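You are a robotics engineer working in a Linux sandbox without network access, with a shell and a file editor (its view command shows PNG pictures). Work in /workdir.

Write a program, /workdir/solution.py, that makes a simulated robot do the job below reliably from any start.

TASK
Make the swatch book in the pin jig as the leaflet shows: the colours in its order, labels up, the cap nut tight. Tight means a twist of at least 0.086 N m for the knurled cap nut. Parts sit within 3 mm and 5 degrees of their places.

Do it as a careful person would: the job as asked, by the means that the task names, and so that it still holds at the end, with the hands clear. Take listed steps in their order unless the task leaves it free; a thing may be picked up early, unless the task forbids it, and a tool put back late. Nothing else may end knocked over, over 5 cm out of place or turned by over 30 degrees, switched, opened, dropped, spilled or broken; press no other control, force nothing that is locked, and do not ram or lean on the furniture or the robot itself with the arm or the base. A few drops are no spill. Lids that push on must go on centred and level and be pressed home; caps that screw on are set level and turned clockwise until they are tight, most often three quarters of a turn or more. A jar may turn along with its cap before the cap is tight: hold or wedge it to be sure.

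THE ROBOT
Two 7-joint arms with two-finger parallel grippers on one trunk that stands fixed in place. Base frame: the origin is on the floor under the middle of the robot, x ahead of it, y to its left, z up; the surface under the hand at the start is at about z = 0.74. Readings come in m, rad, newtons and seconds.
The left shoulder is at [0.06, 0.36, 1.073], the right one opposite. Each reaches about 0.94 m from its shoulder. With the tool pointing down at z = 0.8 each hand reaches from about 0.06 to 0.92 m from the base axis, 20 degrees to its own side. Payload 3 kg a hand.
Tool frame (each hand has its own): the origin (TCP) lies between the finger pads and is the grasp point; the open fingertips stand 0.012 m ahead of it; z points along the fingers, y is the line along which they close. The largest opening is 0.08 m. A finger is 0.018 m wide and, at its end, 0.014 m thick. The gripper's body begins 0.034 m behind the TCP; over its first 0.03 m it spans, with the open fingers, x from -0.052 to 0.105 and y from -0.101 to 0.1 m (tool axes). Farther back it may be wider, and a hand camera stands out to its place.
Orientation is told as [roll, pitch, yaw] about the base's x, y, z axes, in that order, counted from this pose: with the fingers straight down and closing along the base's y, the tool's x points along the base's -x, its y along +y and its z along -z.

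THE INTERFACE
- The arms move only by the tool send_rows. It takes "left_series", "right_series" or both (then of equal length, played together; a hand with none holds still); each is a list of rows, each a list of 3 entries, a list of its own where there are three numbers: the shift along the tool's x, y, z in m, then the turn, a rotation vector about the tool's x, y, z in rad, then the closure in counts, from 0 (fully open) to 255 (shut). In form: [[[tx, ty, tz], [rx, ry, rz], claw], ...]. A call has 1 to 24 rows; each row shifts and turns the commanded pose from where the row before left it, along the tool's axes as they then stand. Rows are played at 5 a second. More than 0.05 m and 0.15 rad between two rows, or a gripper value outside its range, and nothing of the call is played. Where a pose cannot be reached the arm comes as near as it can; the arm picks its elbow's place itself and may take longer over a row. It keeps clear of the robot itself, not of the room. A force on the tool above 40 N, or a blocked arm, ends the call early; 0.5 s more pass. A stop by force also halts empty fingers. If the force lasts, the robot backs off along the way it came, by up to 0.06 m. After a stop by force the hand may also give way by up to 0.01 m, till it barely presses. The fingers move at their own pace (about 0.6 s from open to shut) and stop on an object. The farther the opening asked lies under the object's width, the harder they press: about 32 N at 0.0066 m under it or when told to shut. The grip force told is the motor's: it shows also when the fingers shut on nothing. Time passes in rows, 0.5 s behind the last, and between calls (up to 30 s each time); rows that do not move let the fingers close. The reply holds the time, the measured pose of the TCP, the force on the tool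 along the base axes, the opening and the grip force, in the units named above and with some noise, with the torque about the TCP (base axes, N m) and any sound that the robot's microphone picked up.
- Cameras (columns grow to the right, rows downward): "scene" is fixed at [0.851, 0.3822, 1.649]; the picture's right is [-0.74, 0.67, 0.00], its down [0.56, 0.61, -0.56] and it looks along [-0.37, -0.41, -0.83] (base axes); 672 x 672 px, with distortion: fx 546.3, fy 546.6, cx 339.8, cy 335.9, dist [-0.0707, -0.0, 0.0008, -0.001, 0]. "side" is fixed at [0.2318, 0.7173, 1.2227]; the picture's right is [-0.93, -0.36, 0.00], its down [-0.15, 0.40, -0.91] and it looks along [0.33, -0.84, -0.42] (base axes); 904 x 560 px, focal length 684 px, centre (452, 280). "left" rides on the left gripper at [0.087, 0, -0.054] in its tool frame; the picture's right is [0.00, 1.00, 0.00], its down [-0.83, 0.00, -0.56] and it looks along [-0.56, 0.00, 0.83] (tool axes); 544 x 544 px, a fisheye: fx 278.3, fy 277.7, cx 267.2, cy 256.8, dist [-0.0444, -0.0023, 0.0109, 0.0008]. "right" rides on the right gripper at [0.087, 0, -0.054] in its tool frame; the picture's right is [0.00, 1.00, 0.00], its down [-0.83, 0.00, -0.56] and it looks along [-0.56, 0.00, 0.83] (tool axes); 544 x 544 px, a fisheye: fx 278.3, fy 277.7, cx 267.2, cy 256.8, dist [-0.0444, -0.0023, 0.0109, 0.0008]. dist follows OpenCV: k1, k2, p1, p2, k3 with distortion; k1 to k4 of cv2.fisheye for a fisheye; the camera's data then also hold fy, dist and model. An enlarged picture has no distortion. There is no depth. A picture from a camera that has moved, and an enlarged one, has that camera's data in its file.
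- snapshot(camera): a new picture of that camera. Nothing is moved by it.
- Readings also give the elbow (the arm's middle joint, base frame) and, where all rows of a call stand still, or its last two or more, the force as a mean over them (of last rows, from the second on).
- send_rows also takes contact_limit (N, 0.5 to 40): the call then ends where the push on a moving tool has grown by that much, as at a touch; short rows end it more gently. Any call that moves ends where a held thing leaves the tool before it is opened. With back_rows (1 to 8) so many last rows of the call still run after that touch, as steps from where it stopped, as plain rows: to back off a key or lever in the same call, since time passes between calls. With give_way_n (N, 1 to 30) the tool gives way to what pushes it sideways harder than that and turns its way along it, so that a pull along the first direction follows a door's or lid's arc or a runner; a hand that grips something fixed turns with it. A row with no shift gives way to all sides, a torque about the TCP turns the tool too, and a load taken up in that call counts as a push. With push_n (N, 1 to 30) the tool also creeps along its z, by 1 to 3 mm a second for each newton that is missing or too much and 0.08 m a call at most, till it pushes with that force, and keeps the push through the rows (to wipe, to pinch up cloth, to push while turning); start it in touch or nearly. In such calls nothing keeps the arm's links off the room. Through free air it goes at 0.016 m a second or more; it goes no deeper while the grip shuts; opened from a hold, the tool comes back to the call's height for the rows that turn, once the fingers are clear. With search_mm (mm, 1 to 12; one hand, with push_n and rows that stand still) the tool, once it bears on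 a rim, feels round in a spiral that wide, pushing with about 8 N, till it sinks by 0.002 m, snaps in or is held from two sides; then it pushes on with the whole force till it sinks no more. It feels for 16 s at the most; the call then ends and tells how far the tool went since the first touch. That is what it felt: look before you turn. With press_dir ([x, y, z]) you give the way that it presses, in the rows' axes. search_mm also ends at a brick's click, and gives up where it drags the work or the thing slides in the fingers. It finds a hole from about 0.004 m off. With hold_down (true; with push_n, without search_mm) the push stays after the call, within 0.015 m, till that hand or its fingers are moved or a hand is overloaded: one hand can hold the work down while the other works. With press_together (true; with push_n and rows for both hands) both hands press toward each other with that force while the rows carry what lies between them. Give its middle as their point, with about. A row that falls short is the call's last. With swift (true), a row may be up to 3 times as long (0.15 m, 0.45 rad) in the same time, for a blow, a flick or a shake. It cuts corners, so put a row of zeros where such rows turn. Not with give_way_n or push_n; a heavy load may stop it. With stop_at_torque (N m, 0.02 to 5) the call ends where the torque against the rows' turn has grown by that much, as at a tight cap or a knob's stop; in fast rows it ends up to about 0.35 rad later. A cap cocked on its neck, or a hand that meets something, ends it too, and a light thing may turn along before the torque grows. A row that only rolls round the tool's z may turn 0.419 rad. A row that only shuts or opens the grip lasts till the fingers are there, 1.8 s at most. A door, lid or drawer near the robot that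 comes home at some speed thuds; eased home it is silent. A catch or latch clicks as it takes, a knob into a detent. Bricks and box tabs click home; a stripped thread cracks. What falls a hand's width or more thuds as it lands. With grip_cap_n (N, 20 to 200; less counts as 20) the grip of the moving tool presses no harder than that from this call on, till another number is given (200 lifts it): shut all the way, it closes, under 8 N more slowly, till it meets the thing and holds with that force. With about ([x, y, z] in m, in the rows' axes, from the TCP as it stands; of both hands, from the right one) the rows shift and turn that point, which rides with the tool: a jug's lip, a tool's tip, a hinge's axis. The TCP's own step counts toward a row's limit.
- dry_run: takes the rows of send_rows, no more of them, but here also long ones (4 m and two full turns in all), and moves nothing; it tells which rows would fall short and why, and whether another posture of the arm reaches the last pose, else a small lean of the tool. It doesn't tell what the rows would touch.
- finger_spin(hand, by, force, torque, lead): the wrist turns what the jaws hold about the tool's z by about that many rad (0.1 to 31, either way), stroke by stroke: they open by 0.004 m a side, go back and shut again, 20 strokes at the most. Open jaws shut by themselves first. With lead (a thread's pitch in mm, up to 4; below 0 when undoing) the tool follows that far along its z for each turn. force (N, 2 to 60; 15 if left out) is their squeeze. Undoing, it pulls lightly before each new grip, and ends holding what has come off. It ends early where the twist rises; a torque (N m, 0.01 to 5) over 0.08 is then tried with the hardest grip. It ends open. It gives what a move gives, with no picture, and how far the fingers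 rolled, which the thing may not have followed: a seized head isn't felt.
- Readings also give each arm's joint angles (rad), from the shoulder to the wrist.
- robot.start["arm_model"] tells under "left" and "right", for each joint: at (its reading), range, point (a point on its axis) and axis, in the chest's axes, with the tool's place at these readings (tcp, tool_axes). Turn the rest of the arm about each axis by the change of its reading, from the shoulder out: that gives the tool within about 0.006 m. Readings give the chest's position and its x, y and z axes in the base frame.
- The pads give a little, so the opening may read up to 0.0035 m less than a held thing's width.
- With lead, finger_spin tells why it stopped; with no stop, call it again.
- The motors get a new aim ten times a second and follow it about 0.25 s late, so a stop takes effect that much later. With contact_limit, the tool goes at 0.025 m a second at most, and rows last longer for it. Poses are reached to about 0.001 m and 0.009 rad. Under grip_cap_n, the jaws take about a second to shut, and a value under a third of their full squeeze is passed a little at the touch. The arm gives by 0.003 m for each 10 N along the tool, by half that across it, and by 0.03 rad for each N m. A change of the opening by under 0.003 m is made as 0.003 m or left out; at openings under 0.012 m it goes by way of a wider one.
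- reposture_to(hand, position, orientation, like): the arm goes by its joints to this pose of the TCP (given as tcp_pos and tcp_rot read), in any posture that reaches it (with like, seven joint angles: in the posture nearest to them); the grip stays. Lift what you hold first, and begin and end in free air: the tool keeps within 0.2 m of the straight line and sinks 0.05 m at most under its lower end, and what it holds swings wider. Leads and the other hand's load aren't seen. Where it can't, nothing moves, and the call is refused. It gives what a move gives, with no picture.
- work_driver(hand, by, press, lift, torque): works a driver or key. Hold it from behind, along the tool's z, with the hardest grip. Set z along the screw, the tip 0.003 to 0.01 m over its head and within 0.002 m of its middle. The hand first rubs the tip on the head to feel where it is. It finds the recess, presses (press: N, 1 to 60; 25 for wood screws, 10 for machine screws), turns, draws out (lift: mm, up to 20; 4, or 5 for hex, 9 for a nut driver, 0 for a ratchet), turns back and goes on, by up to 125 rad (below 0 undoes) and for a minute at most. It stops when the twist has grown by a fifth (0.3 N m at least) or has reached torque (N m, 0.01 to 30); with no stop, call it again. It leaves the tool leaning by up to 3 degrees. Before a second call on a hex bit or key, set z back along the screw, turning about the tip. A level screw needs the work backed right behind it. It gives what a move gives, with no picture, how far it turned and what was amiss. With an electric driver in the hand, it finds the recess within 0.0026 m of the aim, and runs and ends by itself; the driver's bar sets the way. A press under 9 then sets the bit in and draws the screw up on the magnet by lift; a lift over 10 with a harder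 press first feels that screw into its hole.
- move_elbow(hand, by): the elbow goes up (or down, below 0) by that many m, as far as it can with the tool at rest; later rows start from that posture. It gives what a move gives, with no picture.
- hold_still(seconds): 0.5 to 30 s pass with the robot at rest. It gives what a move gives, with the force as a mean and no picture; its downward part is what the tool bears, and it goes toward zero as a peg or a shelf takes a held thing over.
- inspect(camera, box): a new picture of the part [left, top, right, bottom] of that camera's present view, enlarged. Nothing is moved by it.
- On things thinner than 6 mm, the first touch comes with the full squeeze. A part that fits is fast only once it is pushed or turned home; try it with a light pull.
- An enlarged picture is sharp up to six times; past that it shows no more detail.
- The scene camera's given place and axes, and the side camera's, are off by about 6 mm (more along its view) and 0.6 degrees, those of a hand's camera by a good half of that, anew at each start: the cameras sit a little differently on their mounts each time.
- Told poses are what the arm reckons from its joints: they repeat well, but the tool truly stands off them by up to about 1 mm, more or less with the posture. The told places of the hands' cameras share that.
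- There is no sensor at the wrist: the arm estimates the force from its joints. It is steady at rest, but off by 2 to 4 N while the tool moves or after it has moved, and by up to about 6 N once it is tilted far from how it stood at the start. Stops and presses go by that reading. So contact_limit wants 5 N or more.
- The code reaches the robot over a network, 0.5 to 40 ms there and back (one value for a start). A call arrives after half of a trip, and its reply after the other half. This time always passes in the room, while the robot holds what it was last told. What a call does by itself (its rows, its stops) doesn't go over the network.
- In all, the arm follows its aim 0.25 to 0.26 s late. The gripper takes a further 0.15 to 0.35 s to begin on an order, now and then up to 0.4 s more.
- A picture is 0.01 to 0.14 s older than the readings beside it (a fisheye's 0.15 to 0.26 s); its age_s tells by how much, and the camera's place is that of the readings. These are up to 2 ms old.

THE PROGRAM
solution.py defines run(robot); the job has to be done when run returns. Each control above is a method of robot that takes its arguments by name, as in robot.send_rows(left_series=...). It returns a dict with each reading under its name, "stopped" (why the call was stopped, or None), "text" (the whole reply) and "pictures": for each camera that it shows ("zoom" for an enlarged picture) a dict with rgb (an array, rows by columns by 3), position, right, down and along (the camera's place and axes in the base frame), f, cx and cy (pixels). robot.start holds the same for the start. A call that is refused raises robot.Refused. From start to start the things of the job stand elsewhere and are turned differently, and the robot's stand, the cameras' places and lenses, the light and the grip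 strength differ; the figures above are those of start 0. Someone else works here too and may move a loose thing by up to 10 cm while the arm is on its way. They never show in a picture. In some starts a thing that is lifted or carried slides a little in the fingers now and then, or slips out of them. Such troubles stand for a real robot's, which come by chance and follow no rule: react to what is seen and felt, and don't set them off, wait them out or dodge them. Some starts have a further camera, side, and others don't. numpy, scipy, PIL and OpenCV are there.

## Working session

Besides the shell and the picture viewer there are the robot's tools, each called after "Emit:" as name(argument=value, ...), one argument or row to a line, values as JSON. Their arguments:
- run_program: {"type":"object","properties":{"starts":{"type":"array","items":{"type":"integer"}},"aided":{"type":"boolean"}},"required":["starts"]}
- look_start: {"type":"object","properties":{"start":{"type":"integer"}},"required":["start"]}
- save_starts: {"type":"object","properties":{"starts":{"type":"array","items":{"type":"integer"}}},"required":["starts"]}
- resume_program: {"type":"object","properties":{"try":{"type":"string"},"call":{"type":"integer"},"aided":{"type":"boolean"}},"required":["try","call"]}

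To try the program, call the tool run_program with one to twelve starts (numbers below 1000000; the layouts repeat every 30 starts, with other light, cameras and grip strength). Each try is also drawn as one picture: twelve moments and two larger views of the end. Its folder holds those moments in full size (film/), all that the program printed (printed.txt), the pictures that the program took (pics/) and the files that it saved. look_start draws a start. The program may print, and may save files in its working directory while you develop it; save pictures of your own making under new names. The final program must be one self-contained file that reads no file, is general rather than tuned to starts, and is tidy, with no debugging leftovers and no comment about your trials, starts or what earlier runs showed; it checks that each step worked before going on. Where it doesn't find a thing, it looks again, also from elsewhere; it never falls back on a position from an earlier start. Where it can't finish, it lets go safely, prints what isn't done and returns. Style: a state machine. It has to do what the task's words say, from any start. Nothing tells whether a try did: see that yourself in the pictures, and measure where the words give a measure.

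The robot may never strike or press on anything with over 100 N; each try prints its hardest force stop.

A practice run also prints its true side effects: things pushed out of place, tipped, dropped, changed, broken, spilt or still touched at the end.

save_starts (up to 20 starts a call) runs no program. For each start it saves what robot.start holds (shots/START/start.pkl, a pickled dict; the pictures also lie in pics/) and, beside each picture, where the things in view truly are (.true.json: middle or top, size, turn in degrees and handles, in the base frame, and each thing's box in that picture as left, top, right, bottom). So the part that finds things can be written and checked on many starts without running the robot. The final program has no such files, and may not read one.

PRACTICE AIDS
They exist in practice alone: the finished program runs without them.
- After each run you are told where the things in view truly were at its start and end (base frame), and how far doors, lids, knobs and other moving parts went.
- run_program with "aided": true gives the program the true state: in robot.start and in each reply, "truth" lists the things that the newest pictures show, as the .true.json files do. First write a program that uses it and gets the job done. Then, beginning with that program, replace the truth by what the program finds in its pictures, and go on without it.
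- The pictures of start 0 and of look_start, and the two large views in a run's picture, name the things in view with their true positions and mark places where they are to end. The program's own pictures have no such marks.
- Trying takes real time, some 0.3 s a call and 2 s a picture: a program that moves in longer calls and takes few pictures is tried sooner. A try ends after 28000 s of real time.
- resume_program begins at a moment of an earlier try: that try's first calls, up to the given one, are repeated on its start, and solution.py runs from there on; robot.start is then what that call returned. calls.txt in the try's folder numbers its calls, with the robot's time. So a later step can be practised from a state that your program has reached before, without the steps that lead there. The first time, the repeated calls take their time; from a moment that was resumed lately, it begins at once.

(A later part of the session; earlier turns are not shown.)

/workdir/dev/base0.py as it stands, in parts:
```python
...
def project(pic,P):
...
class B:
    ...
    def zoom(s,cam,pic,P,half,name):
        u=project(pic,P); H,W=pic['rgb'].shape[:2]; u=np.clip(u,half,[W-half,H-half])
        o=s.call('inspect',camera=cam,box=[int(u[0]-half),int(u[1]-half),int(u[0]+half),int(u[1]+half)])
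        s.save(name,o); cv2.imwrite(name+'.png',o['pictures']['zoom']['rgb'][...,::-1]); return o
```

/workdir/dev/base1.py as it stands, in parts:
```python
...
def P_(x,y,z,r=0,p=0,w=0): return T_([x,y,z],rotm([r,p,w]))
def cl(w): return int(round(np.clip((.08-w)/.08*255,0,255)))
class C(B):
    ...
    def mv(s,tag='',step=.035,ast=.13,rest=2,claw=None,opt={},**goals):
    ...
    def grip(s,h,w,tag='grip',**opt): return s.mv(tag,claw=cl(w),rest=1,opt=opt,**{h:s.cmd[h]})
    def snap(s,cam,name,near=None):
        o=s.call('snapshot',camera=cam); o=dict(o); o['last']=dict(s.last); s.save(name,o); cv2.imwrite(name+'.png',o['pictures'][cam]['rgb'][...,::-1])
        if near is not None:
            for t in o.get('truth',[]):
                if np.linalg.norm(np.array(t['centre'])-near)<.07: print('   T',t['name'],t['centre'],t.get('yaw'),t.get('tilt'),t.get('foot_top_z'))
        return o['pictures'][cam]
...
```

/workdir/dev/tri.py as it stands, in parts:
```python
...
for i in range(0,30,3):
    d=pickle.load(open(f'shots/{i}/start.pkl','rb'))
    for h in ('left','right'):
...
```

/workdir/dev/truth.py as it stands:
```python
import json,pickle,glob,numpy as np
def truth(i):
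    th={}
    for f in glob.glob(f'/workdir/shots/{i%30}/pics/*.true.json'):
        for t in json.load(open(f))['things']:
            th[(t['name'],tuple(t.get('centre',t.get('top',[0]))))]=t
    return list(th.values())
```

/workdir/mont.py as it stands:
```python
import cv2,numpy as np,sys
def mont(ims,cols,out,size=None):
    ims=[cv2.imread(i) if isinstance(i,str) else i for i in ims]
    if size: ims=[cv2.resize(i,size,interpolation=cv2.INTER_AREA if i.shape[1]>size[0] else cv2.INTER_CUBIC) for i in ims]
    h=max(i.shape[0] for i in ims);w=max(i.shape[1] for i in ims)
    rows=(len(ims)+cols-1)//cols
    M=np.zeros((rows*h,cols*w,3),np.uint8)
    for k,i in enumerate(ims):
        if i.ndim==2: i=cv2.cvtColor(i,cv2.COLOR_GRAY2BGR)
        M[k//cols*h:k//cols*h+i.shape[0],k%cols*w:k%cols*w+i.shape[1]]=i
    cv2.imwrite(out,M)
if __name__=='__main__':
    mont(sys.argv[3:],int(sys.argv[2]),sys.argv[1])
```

Emit:
run_program(
  starts=[0],
  aided=true,
)

```text
start 0: the program ran to its end; ended at 52 s after 42 calls; force stops 0; side effects: fan red is still touched; picture: runs/005_start0/film.png
truly, at the start (base frame, m): back cover middle [0.51, -0.211, 0.775], turned 39.0 degrees; sample board middle [0.514, 0.159, 0.755], turned -87.0 degrees; sample board middle [0.54, -0.417, 0.755], turned -87.0 degrees; sample board middle [0.696, -0.409, 0.755], turned -89.0 degrees; sample board middle [0.67, 0.167, 0.755], turned -86.0 degrees; sample board middle [0.532, -0.253, 0.755], turned -88.0 degrees; sample board middle [0.518, 0.077, 0.755], turned -88.0 degrees; sample board middle [0.692, -0.327, 0.755], turned -86.0 degrees; sample board middle [0.674, 0.085, 0.755], turned -88.0 degrees; sample board middle [0.51, 0.241, 0.755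], turned -87.0 degrees; sample board middle [0.536, -0.335, 0.755], turned -87.0 degrees; sample board middle [0.665, 0.249, 0.755], turned -88.0 degrees; title cover middle [0.688, -0.245, 0.755], turned -87.0 degrees; knurled cap nut middle [0.44, -0.323, 0.746], turned 71.0 degrees; stitcher flywheel middle [0.59, -0.588, 1.195], turned to -0.0 degrees (shut 0.0, open 360.0); stitcher driver middle [0.484, -0.686, 1.034], slid to -0.0 (shut 0.0, open 0.028)
truly, at the end (base frame, m): back cover middle [0.629, -0.069, 0.778], turned -90.0 degrees; sample board middle [0.514, 0.159, 0.755], turned -87.0 degrees; sample board middle [0.628, -0.07, 0.762], turned -90.0 degrees; sample board middle [0.696, -0.409, 0.755], turned -89.0 degrees; sample board middle [0.67, 0.167, 0.755], turned -86.0 degrees; sample board middle [0.532, -0.253, 0.755], turned -88.0 degrees; sample board middle [0.518, 0.077, 0.755], turned -88.0 degrees; sample board middle [0.692, -0.327, 0.755], turned -86.0 degrees; sample board middle [0.674, 0.085, 0.755], turned -88.0 degrees; sample board middle [0.51, 0.241, 0.755], turned -87.0 degrees; sample board middle [0.531, -0.071, 0.92], turned 24.0 degrees; sample board middle [0.665, 0.249, 0.755], turned -88.0 degrees; title cover middle [0.688, -0.245, 0.755], turned -87.0 degrees; knurled cap nut middle [0.44, -0.323, 0.746], turned 71.0 degrees; cover rest middle [0.496, -0.126, 0.747], turned -87.0 degrees; drying rack middle [0.592, 0.163, 0.747], turned -87.0 degrees
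truly, parts that move: stitcher flywheel turns from 0 (shut) to 360 (open) degrees: -0 at the start, -0 to -0 on the way, -0 at the end; stitcher driver slides from 0 (shut) to 28 (open) mm: -0 at the start, -0 to -0 on the way, -0 at the end
.1] [2. 0. 3.] w 0.0513 15.9 F [-0.2, -0.5, 0.3] q [0.71, 0.7, -0.27, 1.8, 0.28, 0.68, 0.28]
   T back cover [0.628, -0.07, 0.778] -90.0 0 [0.758, 0.797]
   T sample board [0.628, -0.07, 0.801] -90.0 0 [0.8, 0.803]
   T back cover [0.628, -0.07, 0.778] -90.0 0 [0.758, 0.797]
   T sample board [0.628, -0.07, 0.801] -90.0 0 [0.8, 0.803]
thread r 35.8 45 e [0.4 0.6 1.3] [ 1. -5.  2.] w 0.0513 15.6 F [-2.5, -0.6, 3.4] q [0.71, 0.73, -0.26, 1.79, 0.28, 0.66, 0.28]
   T back cover [0.629, -0.069, 0.778] -90.0 0 [0.758, 0.797]
   T sample board [0.629, -0.069, 0.791] -90.0 0 [0.789, 0.793]
   T back cover [0.629, -0.069, 0.778] -90.0 0 [0.758, 0.797]
   T sample board [0.629, -0.069, 0.791] -90.0 0 [0.789, 0.793]
   !! ["stopped in row 6 (right hand): the force on the tool changed by as much as was asked; the commanded pose now lies on the row's line, as far along as the tool got"]
STOP stopped in row 6 (right hand): the force on the tool changed by as much as was asked; the commanded pose now lies on the row's line, as far along as the tool got
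lower r 37.7 50 e [0. 0. 0.] [0. 0. 0.] w 0.0513 15.3 F [-0.6, 0.0, 0.6] q [0.7, 0.77, -0.25, 1.77, 0.29, 0.63, 0.28]
   T back cover [0.629, -0.069, 0.778] -90.0 0 [0.758, 0.797]
   T sample board [0.629, -0.069, 0.767] -90.0 5 [0.761, 0.774]
grip r 39.1 52 e [ 0.  -0.1  0. ] [0. 0. 0.] w 0.0662 0.1 F [-0.7, 0.4, 0.4] q [0.7, 0.77, -0.25, 1.77, 0.29, 0.63, 0.28]
up r 40.4 54 e [-0.5 -0.2 -0.1] [ 0.  0. -5.] w 0.0662 0.0 F [-2.1, -0.5, -0.8] q [0.72, 0.64, -0.28, 1.81, 0.25, 0.73, 0.31]
   T back cover [0.629, -0.069, 0.778] -90.0 0 [0.758, 0.797]
   T sample board [0.628, -0.07, 0.762] -90.0 0 [0.76, 0.763]
over r 43.2 58 e [-1.3  0.1  0.3] [-3. -0. -8.] w 0.0662 0.1 F [-0.6, -0.3, 0.2] q [0.44, 0.28, -0.34, 2.52, 0.24, 0.37, -0.17]
down r 44.7 59 e [-1.1 -0.3  0. ] [-5. -0. -7.] w 0.0662 0.0 F [-0.8, 0.5, -0.5] q [0.36, 0.46, -0.23, 2.47, 0.42, 0.25, -0.3]
grip r 46.4 63 e [-1.1 -0.3  0.1] [-3. -2. -7.] w 0.0513 15.9 F [-0.9, 0.5, -0.6] q [0.36, 0.46, -0.23, 2.47, 0.42, 0.24, -0.3]
lift r 48.8 65 e [-1.6 -0.1  0.6] [-3. -0. -7.] w 0.0513 15.3 F [-1.2, -0.2, -0.3] q [0.53, 0.04, -0.47, 2.53, 0.03, 0.57, -0.01]
turn r 52.3 68 e [ 0.1 -0.3  0.6] [ 3. -0. -9.] w 0.0513 15.0 F [-1.2, -1.8, 2.2] q [0.38, 0.44, -0.2, 2.33, 1.8, 1.58, -1.18]
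turn l 52.3 68 e [ 0.7  0.3 -0.2] [ 4. -3.  0.] w 0.0799 0.0 F [-1.2, 1.3, 2.2] q [0.33, 0.52, 0.02, 2.15, 1.88, 1.4, -1.13]
   T sample board [0.531, -0.071, 0.921] 25.0 90 [0.894, 0.947]
```

```bash
cd /workdir/runs/005_start0; head -20 printed.txt | cut -c1-130; python3 ../../mont.py ../../v/a.png 4 c0.png c2.png c3.png b1.png b3.png b4.png h0.png h1.png; python3 -c "
import sys; sys.path.insert(0,'../..')
from mont import *
mont(['s1.png','s2.png','s4.png','h2.png'],2,'../../v/b.png',(800,496))"
```

```text
park l 1.8 1 e [-0.1  0.6 -0.6] [ 0. -2.  0.] w 0.0799 0.1 F [-0.4, 0.6, -2.1] q [0.39, -0.14, -0.05, 2.44, -0.01, 0.85, 0.35]
over r 6.3 4 e [-0.2 -0.3  0.3] [ 2. -5. -0.] w 0.04 0.1 F [-0.9, -0.3, -1.5] q [0.31, 0.17, 0.1, 2.54, -0.04, 0.43, -1.8]
down r 8.1 7 e [ 0.4 -0.2  0.3] [ 1. -2. -0.] w 0.04 0.0 F [-0.4, 0.2, -1.0] q [0.33, 0.37, 0.07, 2.51, -0.1, 0.27, -1.76]
grip r 9.4 9 e [ 0.4 -0.2  0.4] [-0. -3. -1.] w 0.0051 32.0 F [-0.5, 0.4, -0.7] q [0.33, 0.37, 0.07, 2.51, -0.1, 0.27, -1.76]
lift r 11.1 10 e [-0.3 -0.3 -0.3] [ 1. -2. -0.] w 0.0051 32.2 F [-0.4, 0.2, 0.9] q [0.29, 0.2, 0.12, 2.54, -0.06, 0.4, -1.79]
   T back cover [0.51, -0.211, 0.832] 39.0 2 [0.81, 0.853]
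carry r 15.7 16 e [-0.4  0.1 -0.2] [-2. -0.  5.] w 0.0051 31.8 F [0.9, -0.9, -2.0] q [0.67, 0.72, -0.26, 1.66, 0.24, 0.79, 0.29]
   T back cover [0.628, -0.07, 0.832] -90.0 2 [0.811, 0.854]
   T back cover [0.628, -0.07, 0.832] -90.0 2 [0.811, 0.854]
set r 18.9 22 e [0.6 0.  0.5] [-0. -2. -3.] w 0.0051 32.2 F [-1.8, -1.7, 1.4] q [0.65, 0.82, -0.24, 1.64, 0.26, 0.72, 0.29]
   T back cover [0.629, -0.07, 0.779] -90.0 2 [0.758, 0.801]
grip r 20.5 24 e [ 0.6  0.1 -0.2] [-0. -2. -3.] w 0.0402 0.0 F [-2.1, -1.4, -1.0] q [0.65, 0.82, -0.24, 1.64, 0.26, 0.71, 0.29]
up r 22.0 25 e [ 0.  -0.3 -0.9] [-0. -2. -3.] w 0.0799 0.1 F [-0.3, -0.4, 0.5] q [0.69, 0.68, -0.29, 1.67, 0.24, 0.82, 0.3]
   T back cover [0.628, -0.07, 0.778] -90.0 0 [0.758, 0.797]
over r 25.2 29 e [-0.2 -0.4  0.2] [ 2. -4.  2.] w 0.0659 0.0 F [-1.3, 1.0, -0.5] q [0.29, 0.36, -0.36, 2.39, 0.31, 0.43, -0.39]
down r 26.8 31 e [-0.4  0.  -0.3] [2. 0. 3.] w 0.0659 0.1 F [-1.2, 0.8, 0.2] q [0.2, 0.52, -0.26, 2.35, 0.41, 0.32, -0.47]
grip r 28.3 33 e [-0.5  0.1 -0.3] [ 2. -2.  3.] w 0.0513 15.0 F [-1.1, 0.8, 0.3] q [0.2, 0.52, -0.26, 2.35, 0.42, 0.32, -0.47]
lift r 30.0 35 e [-0.3  0.1 -0.6] [2. 0. 3.] w 0.0513 15.8 F [-2.1, -0.2, -0.9] q [0.3, 0.33, -0.37, 2.4, 0.28, 0.45, -0.36]
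   T sample board [0.54, -0.417, 0.825] -87.0 0 [0.824, 0.826]
carry r 33.4 40 e [-0.2 -0.1 -0.1] [2. 0. 3.] w 0.0513 15.9 F [-0.2, -0.5, 0.3] q [0.71, 0.7, -0.27, 1.8, 0.28, 0.68, 0.28]
```

View /workdir/v/a.png

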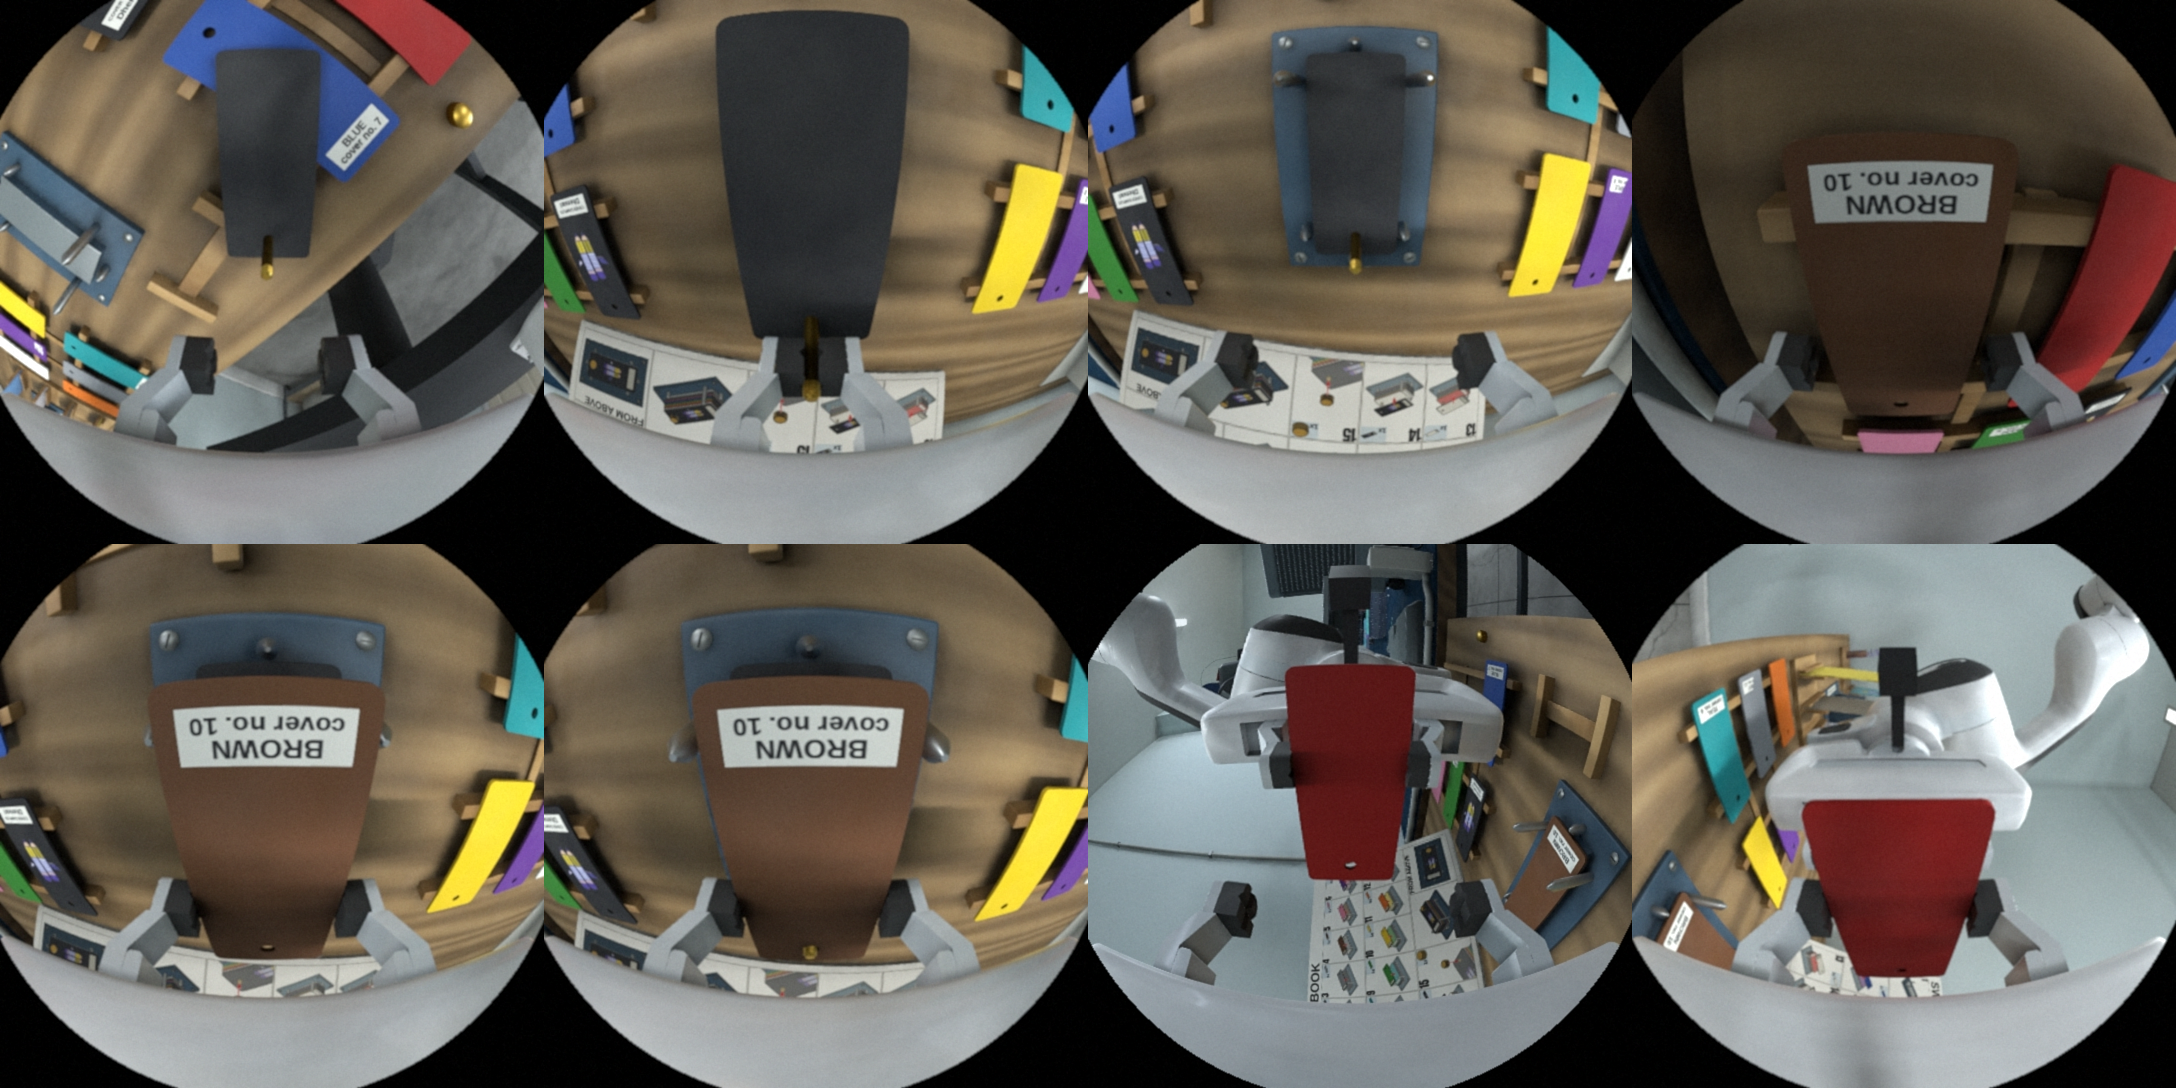

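View /workdir/v/b.png

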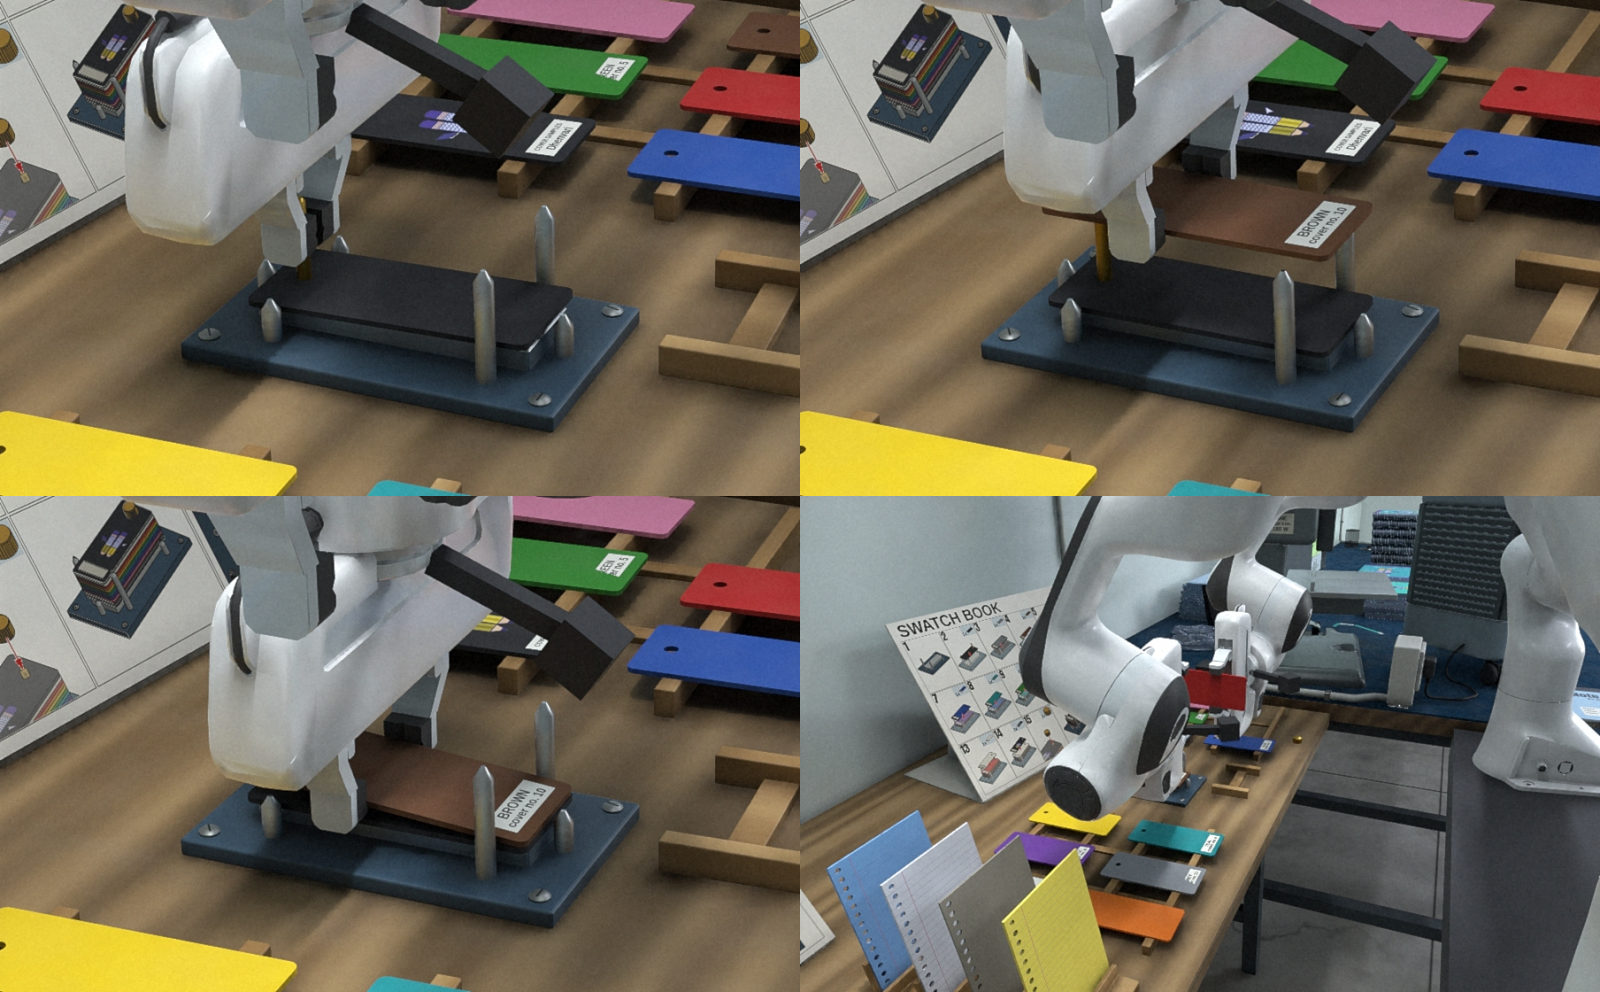

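```bash
cd /workdir; tail -6 runs/005_start0/calls.txt; cat > dev/e4.py <<'E'
def run(robot):
    b=C(robot); Jx,Jy=.6282,-.0697; J=np.array([Jx,Jy,.78]); b.claw['right']=cl(.048)
    H=np.array([.53,-.07,.92])
    p=b.snap('left','h0',H); b.zoom('left',p,H,130,'z0')
    p=b.snap('right','h1',H); b.zoom('right',p,H-[.02,0,0],130,'z1')
    b.mv('in',left=P_(H[0]+.015,H[1]+.005,H[2],-np.pi/2,0,0),step=.015,claw=cl(.07))
    b.snap('left','h2',H)
    b.grip('left',.048,grip_cap_n=20)
    b.grip('right',.07)
    b.mv('out',right=P_(H[0]-.015,H[1]-.08,H[2],np.pi/2,0,0))
    b.snap('left','h3',H)
    b.mv('back',right=P_(.5,-.33,1.0),left=P_(.55,0.02,.92))
    b.mv('over',left=P_(Jx+.015,Jy,.83))
    p=b.snap('left','h4',np.array([Jx,Jy,.83])); b.zoom('left',p,[Jx-.03,Jy,.825],140,'z2')
    b.mv('look',right=P_(.66,-.30,.98,0,-.5,.6))
    p=b.snap('right','h5'); b.zoom('right',p,[.86,-.19,.83],75,'z3')
E
cat dev/base0.py dev/base1.py dev/e4.py > solution.py
```

```text
37 48.8 s send_rows
38 52.3 s send_rows
39 52.3 s snapshot
40 52.3 s snapshot
41 52.4 s snapshot
42 52.4 s snapshot
```

Emit:
resume_program(
  try="005_start0",
  call=38,
  aided=true,
)

```text
start 0: the program ran to its end; ended at 67 s after 17 calls; force stops 0; side effects: fan red is still touched; picture: runs/006_start0/film.png
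truly, at the start (base frame, m): back cover middle [0.51, -0.211, 0.775], turned 39.0 degrees; sample board middle [0.514, 0.159, 0.755], turned -87.0 degrees; sample board middle [0.54, -0.417, 0.755], turned -87.0 degrees; sample board middle [0.696, -0.409, 0.755], turned -89.0 degrees; sample board middle [0.67, 0.167, 0.755], turned -86.0 degrees; sample board middle [0.532, -0.253, 0.755], turned -88.0 degrees; sample board middle [0.518, 0.077, 0.755], turned -88.0 degrees; sample board middle [0.692, -0.327, 0.755], turned -86.0 degrees; sample board middle [0.674, 0.085, 0.755], turned -88.0 degrees; sample board middle [0.51, 0.241, 0.755], turned -87.0 degrees; sample board middle [0.536, -0.335, 0.755], turned -87.0 degrees; sample board middle [0.665, 0.249, 0.755], turned -88.0 degrees; title cover middle [0.688, -0.245, 0.755], turned -87.0 degrees; knurled cap nut middle [0.44, -0.323, 0.746], turned 71.0 degrees; stitcher flywheel middle [0.59, -0.588, 1.195], turned to -0.0 degrees (shut 0.0, open 360.0); stitcher driver middle [0.484, -0.686, 1.034], slid to -0.0 (shut 0.0, open 0.028)
truly, at the end (base frame, m): back cover middle [0.629, -0.069, 0.778], turned -90.0 degrees; sample board middle [0.514, 0.159, 0.755], turned -87.0 degrees; sample board middle [0.628, -0.07, 0.762], turned -90.0 degrees; sample board middle [0.696, -0.409, 0.755], turned -89.0 degrees; sample board middle [0.67, 0.167, 0.755], turned -86.0 degrees; sample board middle [0.532, -0.253, 0.755], turned -88.0 degrees; sample board middle [0.518, 0.077, 0.755], turned -88.0 degrees; sample board middle [0.692, -0.327, 0.755], turned -86.0 degrees; sample board middle [0.674, 0.085, 0.755], turned -88.0 degrees; sample board middle [0.51, 0.241, 0.755], turned -87.0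 degrees; sample board middle [0.629, -0.07, 0.824], turned 90.0 degrees; sample board middle [0.665, 0.249, 0.755], turned -88.0 degrees; title cover middle [0.688, -0.245, 0.755], turned -87.0 degrees; knurled cap nut middle [0.44, -0.323, 0.746], turned 71.0 degrees; cover rest middle [0.496, -0.126, 0.747], turned -87.0 degrees; drying rack middle [0.614, -0.331, 0.747], turned -87.0 degrees
truly, parts that move: stitcher flywheel turns from 0 (shut) to 360 (open) degrees: -0 at the start, -0 to -0 on the way, -0 at the end; stitcher driver slides from 0 (shut) to 28 (open) mm: -0 at the start, -0 to -0 on the way, -0 at the end
   T sample board [0.532, -0.071, 0.92] 25.0 90 [0.894, 0.947]
   T sample board [0.531, -0.071, 0.921] 24.0 90 [0.894, 0.947]
in l 54.2 7 e [ 0.1  0.  -0.1] [-3.  4. -4.] w 0.0699 0.1 F [0.0, 0.4, 0.6] q [0.39, 0.57, 0.07, 2.07, 1.95, 1.33, -1.12]
   T sample board [0.531, -0.071, 0.92] 23.0 90 [0.894, 0.947]
grip l 56.2 10 e [ 0.1 -0.2  0.7] [-3.  4. -4.] w 0.0513 15.3 F [-0.5, 1.6, 2.8] q [0.39, 0.57, 0.07, 2.07, 1.95, 1.33, -1.12]
grip r 57.3 11 e [-0.1 -0.1 -0.2] [ 0.  1. -0.] w 0.0702 0.1 F [-1.7, -2.3, 2.3] q [0.38, 0.44, -0.2, 2.33, 1.8, 1.57, -1.18]
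out r 58.9 14 e [-0.4  0.4  0.2] [-4. -3.  7.] w 0.0702 0.0 F [-0.1, -1.7, 1.6] q [0.28, 0.44, -0.28, 2.34, 1.63, 1.67, -1.19]
   T sample board [0.531, -0.071, 0.919] 37.0 90 [0.893, 0.946]
back r 62.5 19 e [0.4 0.3 1.1] [-5. -3.  3.] w 0.0702 0.1 F [-1.7, 0.3, -1.4] q [0.25, -0.23, -0.18, 2.52, -0.06, 0.85, 0.11]
back l 62.5 19 e [ 0.1 -0.3 -0.1] [-4.  3.  5.] w 0.0513 14.8 F [-2.0, 0.6, -0.8] q [0.98, 0.36, -0.39, 2.03, 0.2, 0.78, 0.48]
over l 64.4 23 e [-0.4 -0.3 -0.2] [-4.  3.  5.] w 0.0513 14.6 F [-1.8, 0.7, -1.2] q [0.87, 0.87, -0.31, 1.43, 0.31, 0.89, 0.48]
   T back cover [0.629, -0.069, 0.778] -90.0 0 [0.758, 0.797]
   T sample board [0.628, -0.07, 0.762] -90.0 0 [0.76, 0.763]
   T sample board [0.629, -0.07, 0.824] 90.0 179 [0.822, 0.826]
look r 66.6 27 e [0.3 2.  0.6] [-6.  1.  5.] w 0.0702 0.1 F [-2.0, -0.8, 0.3] q [0.28, 0.16, -0.17, 2.25, 0.72, 0.38, -1.12]
```

```bash
cd /workdir/runs/006_start0; python3 ../../mont.py ../../v/a.png 3 z0.png z1.png h2.png z2.png h5.png z3.png
```

```text
(no output)
```

View /workdir/v/a.png

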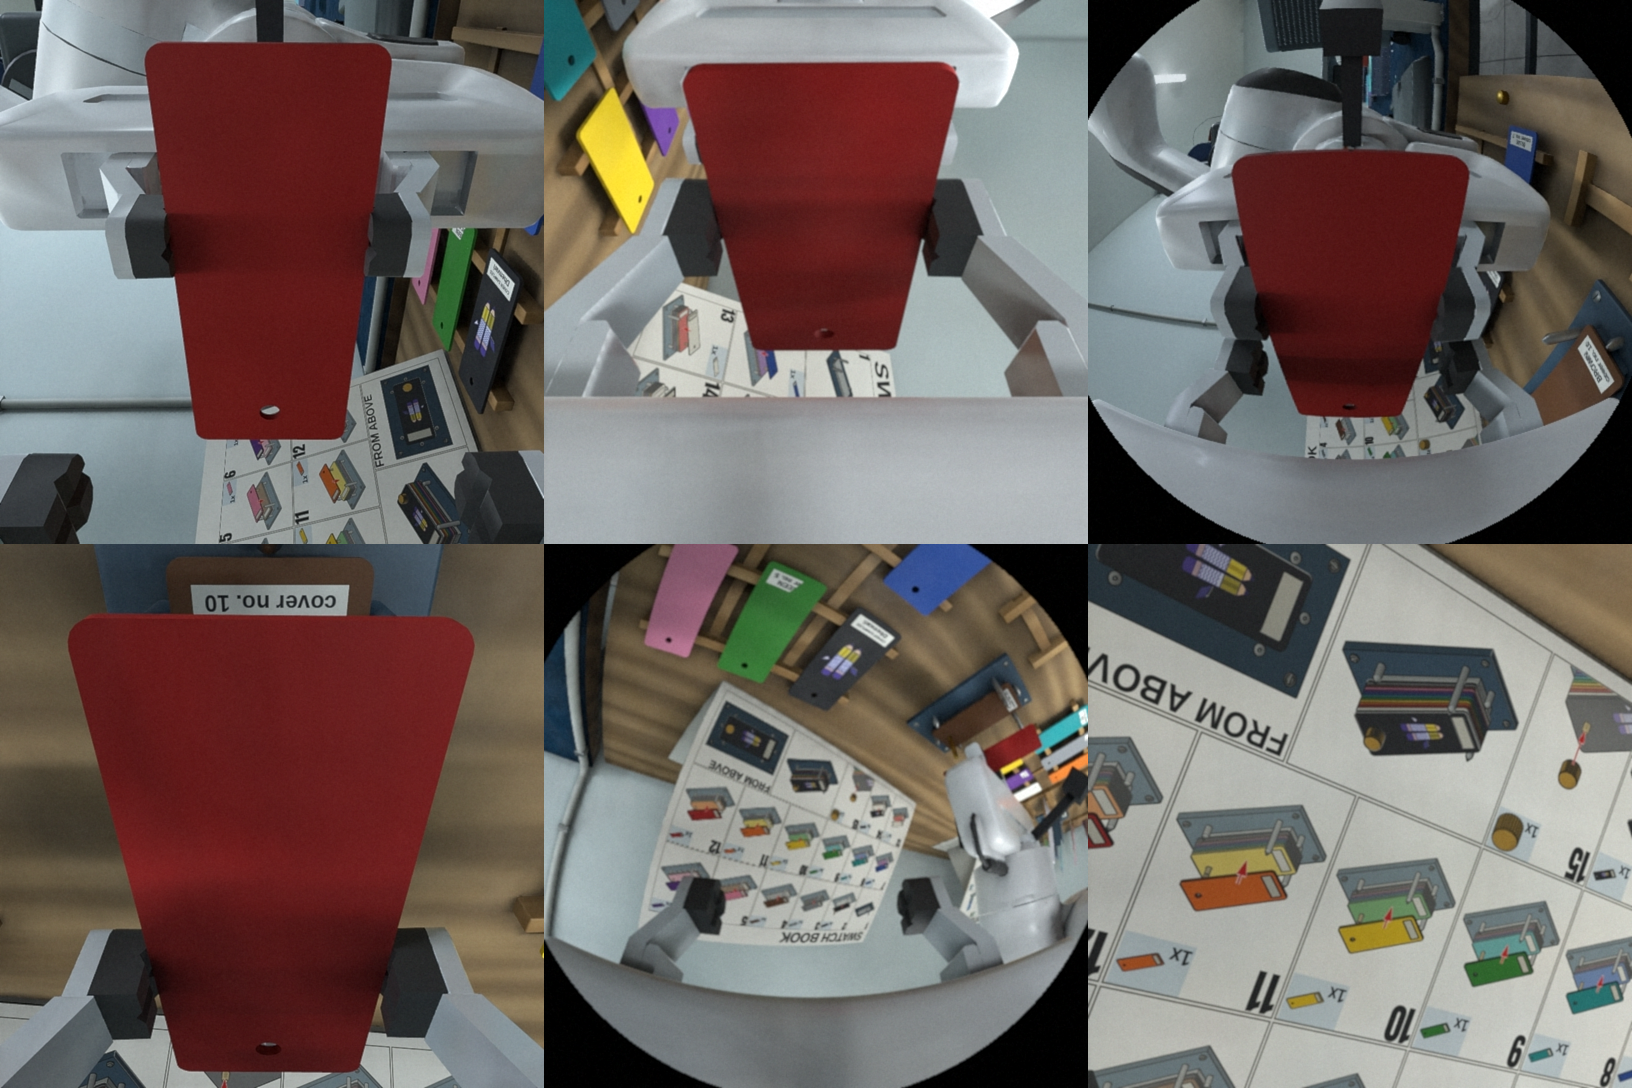

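```bash
cd /workdir; cat >> dev/truth.py <<'E'
NAMES=['grey','brown','pink','purple','blue','teal','green','yellow','orange','red','white']
def named(i):
    T=truth(i); B=[t for t in T if t['name']=='sample board']; out={}
    for t in T:
        if t['name']=='title cover': out['title']=t
        if t['name']=='back cover': out['back']=t
        if 'nut' in t['name']: out['nut']=t
    B.append(out['title']); B.sort(key=lambda t:-t['centre'][1])
    for grp,near,far in((B[:6],['orange','grey','teal'],['white','purple','yellow']),(B[6:],['blue','red','brown'],['title','green','pink'])):
        g=sorted(grp,key=lambda t:t['centre'][0])
        for h,n in((g[:3],near),(g[3:],far)):
            for t,k in zip(sorted(h,key=lambda t:-t['centre'][1]),n): out[k]=t
    return out
E
cat > dev/col.py <<'E'
import sys; sys.path.insert(0,'dev')
from base0 import *; from truth import *
import matplotlib; matplotlib.use('Agg'); import matplotlib.pyplot as plt
E
python3 dev/col.py 2>&1 | tail -1
cat > dev/col.py <<'E'
import sys; sys.path.insert(0,'dev'); sys.path.insert(0,'.')
from base0 import *; from truth import *; from mont import *
np.set_printoptions(precision=2,suppress=True,linewidth=150)
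print({t['tilt'] for i in range(30) for t in truth(i) if t['name'] in('sample board','title cover')})
S={}; ims=[]; W=[]
def feat(c):
    l=np.log(np.asarray(c,float)+12); return np.stack([l.mean(-1),l[...,0]-l[...,1],l[...,1]-l[...,2]],-1)
for i in range(30):
    d=pickle.load(open(f'shots/{i}/start.pkl','rb')); N=named(i)
    for h in('left','right'):
        p=d['pictures'][h]
        c=np.mean([N[k]['centre'] for k in NAMES],0)
        gx,gy=np.meshgrid(c[0]+np.arange(-.15,.15,.004),c[1]+np.arange(-.33,.33,.004),indexing='ij')
        u=project(p,np.stack([gx,gy,gx*0+.745],-1)).astype(np.float32); im=cv2.remap(p['rgb'],u[...,0],u[...,1],1)
        f=feat(im[np.hypot(u[...,0]-267,u[...,1]-257)<240]); w=np.median(f,0)
        for _ in range(5): w=np.median(f[np.hypot(*(f-w)[:,1:].T)<.12],0)
        W.append(w)
        for k,t in N.items():
            u=project(p,t['centre'])
            if np.hypot(*(u-[267,257]))<200 and u[1]<325 and (k=='back' or np.linalg.norm(np.subtract(t['centre'],N['back']['centre'])[:2])>.08):
                x,y=np.round(u).astype(int); S.setdefault(k,[]).append((feat(np.median(p['rgb'][y-2:y+3,x-2:x+3].reshape(-1,3),0)),w))
        if h=='right' and i%2: ims.append(p['rgb'][...,::-1])
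print('wood',np.mean(W,0),np.std(W,0))
for k,v in S.items():
    v=np.array(v); print(k.ljust(7),len(v),v[:,0].mean(0),v[:,0].std(0),' rel',(v[:,0]-v[:,1]).mean(0),(v[:,0]-v[:,1]).std(0))
mont(ims,5,'v/a.png',(400,400))
E
python3 dev/col.py
```

```text
ModuleNotFoundError: No module named 'matplotlib'
{0}
wood [4.66 0.15 0.23] [0.17 0.04 0.04]
title   38 [ 5.14 -0.01 -0.17] [0.22 0.04 0.07]  rel [ 0.45 -0.16 -0.41] [0.13 0.02 0.06]
orange  17 [4.88 0.52 0.61] [0.14 0.06 0.06]  rel [0.17 0.37 0.38] [0.06 0.05 0.04]
grey    18 [ 4.99 -0.04 -0.04] [0.19 0.03 0.04]  rel [ 0.29 -0.19 -0.28] [0.13 0.01 0.01]
teal    19 [ 4.72 -0.89 -0.03] [0.2  0.08 0.03]  rel [ 0.04 -1.05 -0.28] [0.16 0.07 0.02]
white   29 [ 5.38 -0.02  0.01] [0.21 0.04 0.03]  rel [ 0.73 -0.17 -0.22] [0.1  0.02 0.02]
purple  30 [ 4.69  0.34 -0.67] [0.24 0.06 0.05]  rel [ 0.05  0.21 -0.89] [0.11 0.03 0.04]
yellow  45 [4.97 0.09 1.14] [0.18 0.04 0.09]  rel [ 0.3  -0.05  0.91] [0.07 0.04 0.09]
back    24 [ 4.22 -0.03 -0.05] [0.18 0.03 0.04]  rel [-0.43 -0.18 -0.28] [0.1  0.02 0.02]
nut     23 [4.5  0.15 0.64] [0.3  0.05 0.13]  rel [-0.16 -0.    0.41] [0.33 0.03 0.12]
red     19 [ 4.52  0.97 -0.  ] [0.19 0.04 0.04]  rel [-0.21  0.82 -0.24] [0.1  0.04 0.01]
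brown   21 [4.36 0.27 0.21] [0.2  0.04 0.04]  rel [-0.36  0.12 -0.02] [0.12 0.02 0.01]
green   32 [ 4.44 -0.66  0.69] [0.17 0.05 0.05]  rel [-0.26 -0.82  0.45] [0.1  0.03 0.03]
pink    28 [ 5.02  0.4  -0.19] [0.18 0.03 0.04]  rel [ 0.32  0.25 -0.43] [0.13 0.01 0.01]
blue    24 [ 4.74 -0.36 -0.54] [0.14 0.04 0.04]  rel [-0.   -0.51 -0.78] [0.07 0.03 0.03]
```

View /workdir/v/a.png

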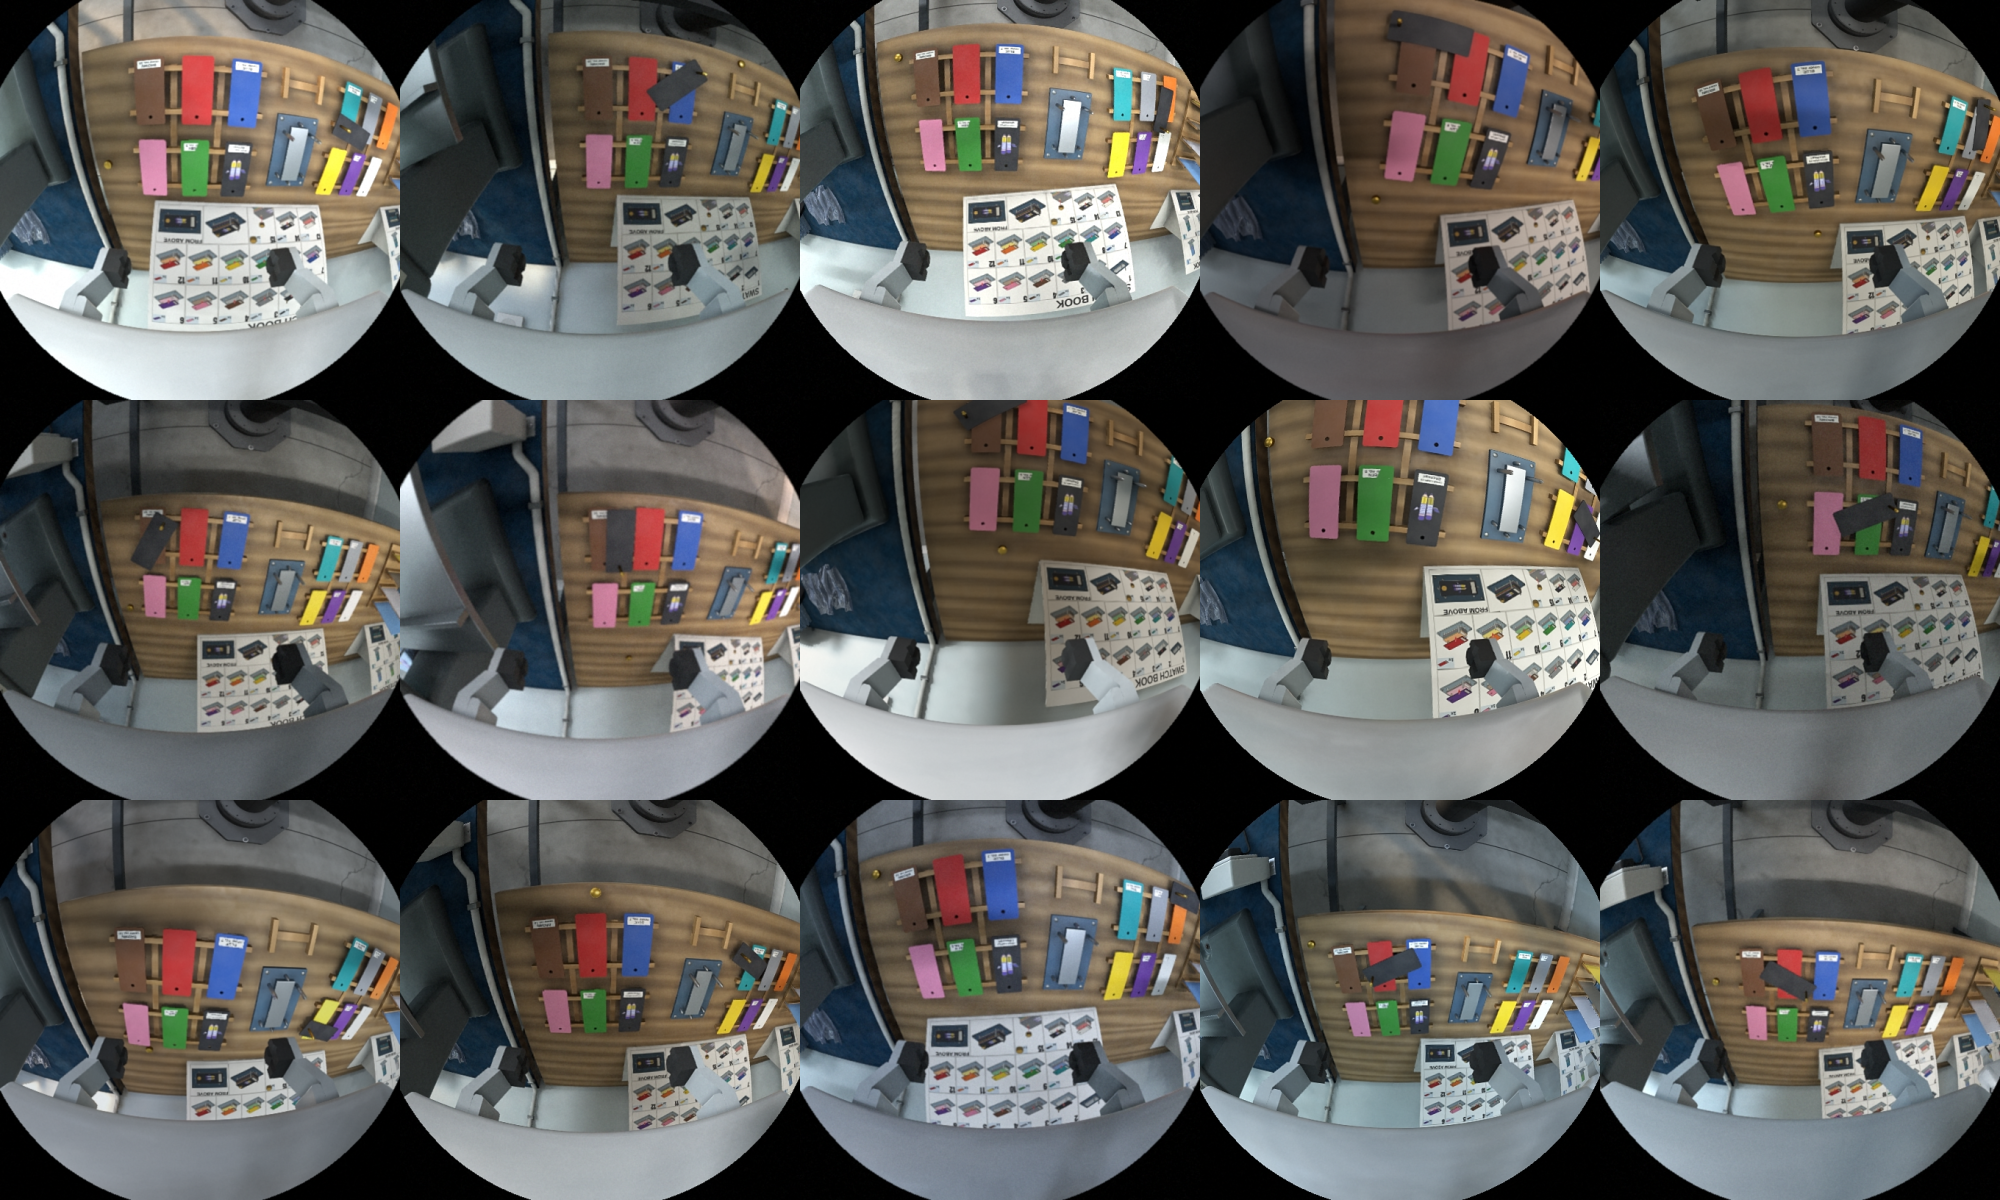

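```bash
cd /workdir; cat > dev/e5.py <<'E'
def run(robot):
    b=C(robot)
    b.mv('a',right=P_(.45,-.25,1.12,0,-.7,-1.4),left=P_(.5,.2,1.05))
    p=b.snap('right','h0'); b.zoom('right',p,[.55,-.62,.98],150,'z0')
    b.mv('a',right=P_(.68,-.30,1.12,0,-.6,-1.7))
    p=b.snap('right','h1'); b.zoom('right',p,[.55,-.62,.98],150,'z1')
    b.mv('a',right=P_(.35,-.15,1.0))
    b.zoom('side',robot.start['pictures']['side'],[.55,-.6,1.0],130,'z2')
    b.zoom('scene',robot.start['pictures']['scene'],[.55,-.6,1.0],130,'z3')
E
cat dev/base0.py dev/base1.py dev/e5.py > solution.py
```

```text
(no output)
```

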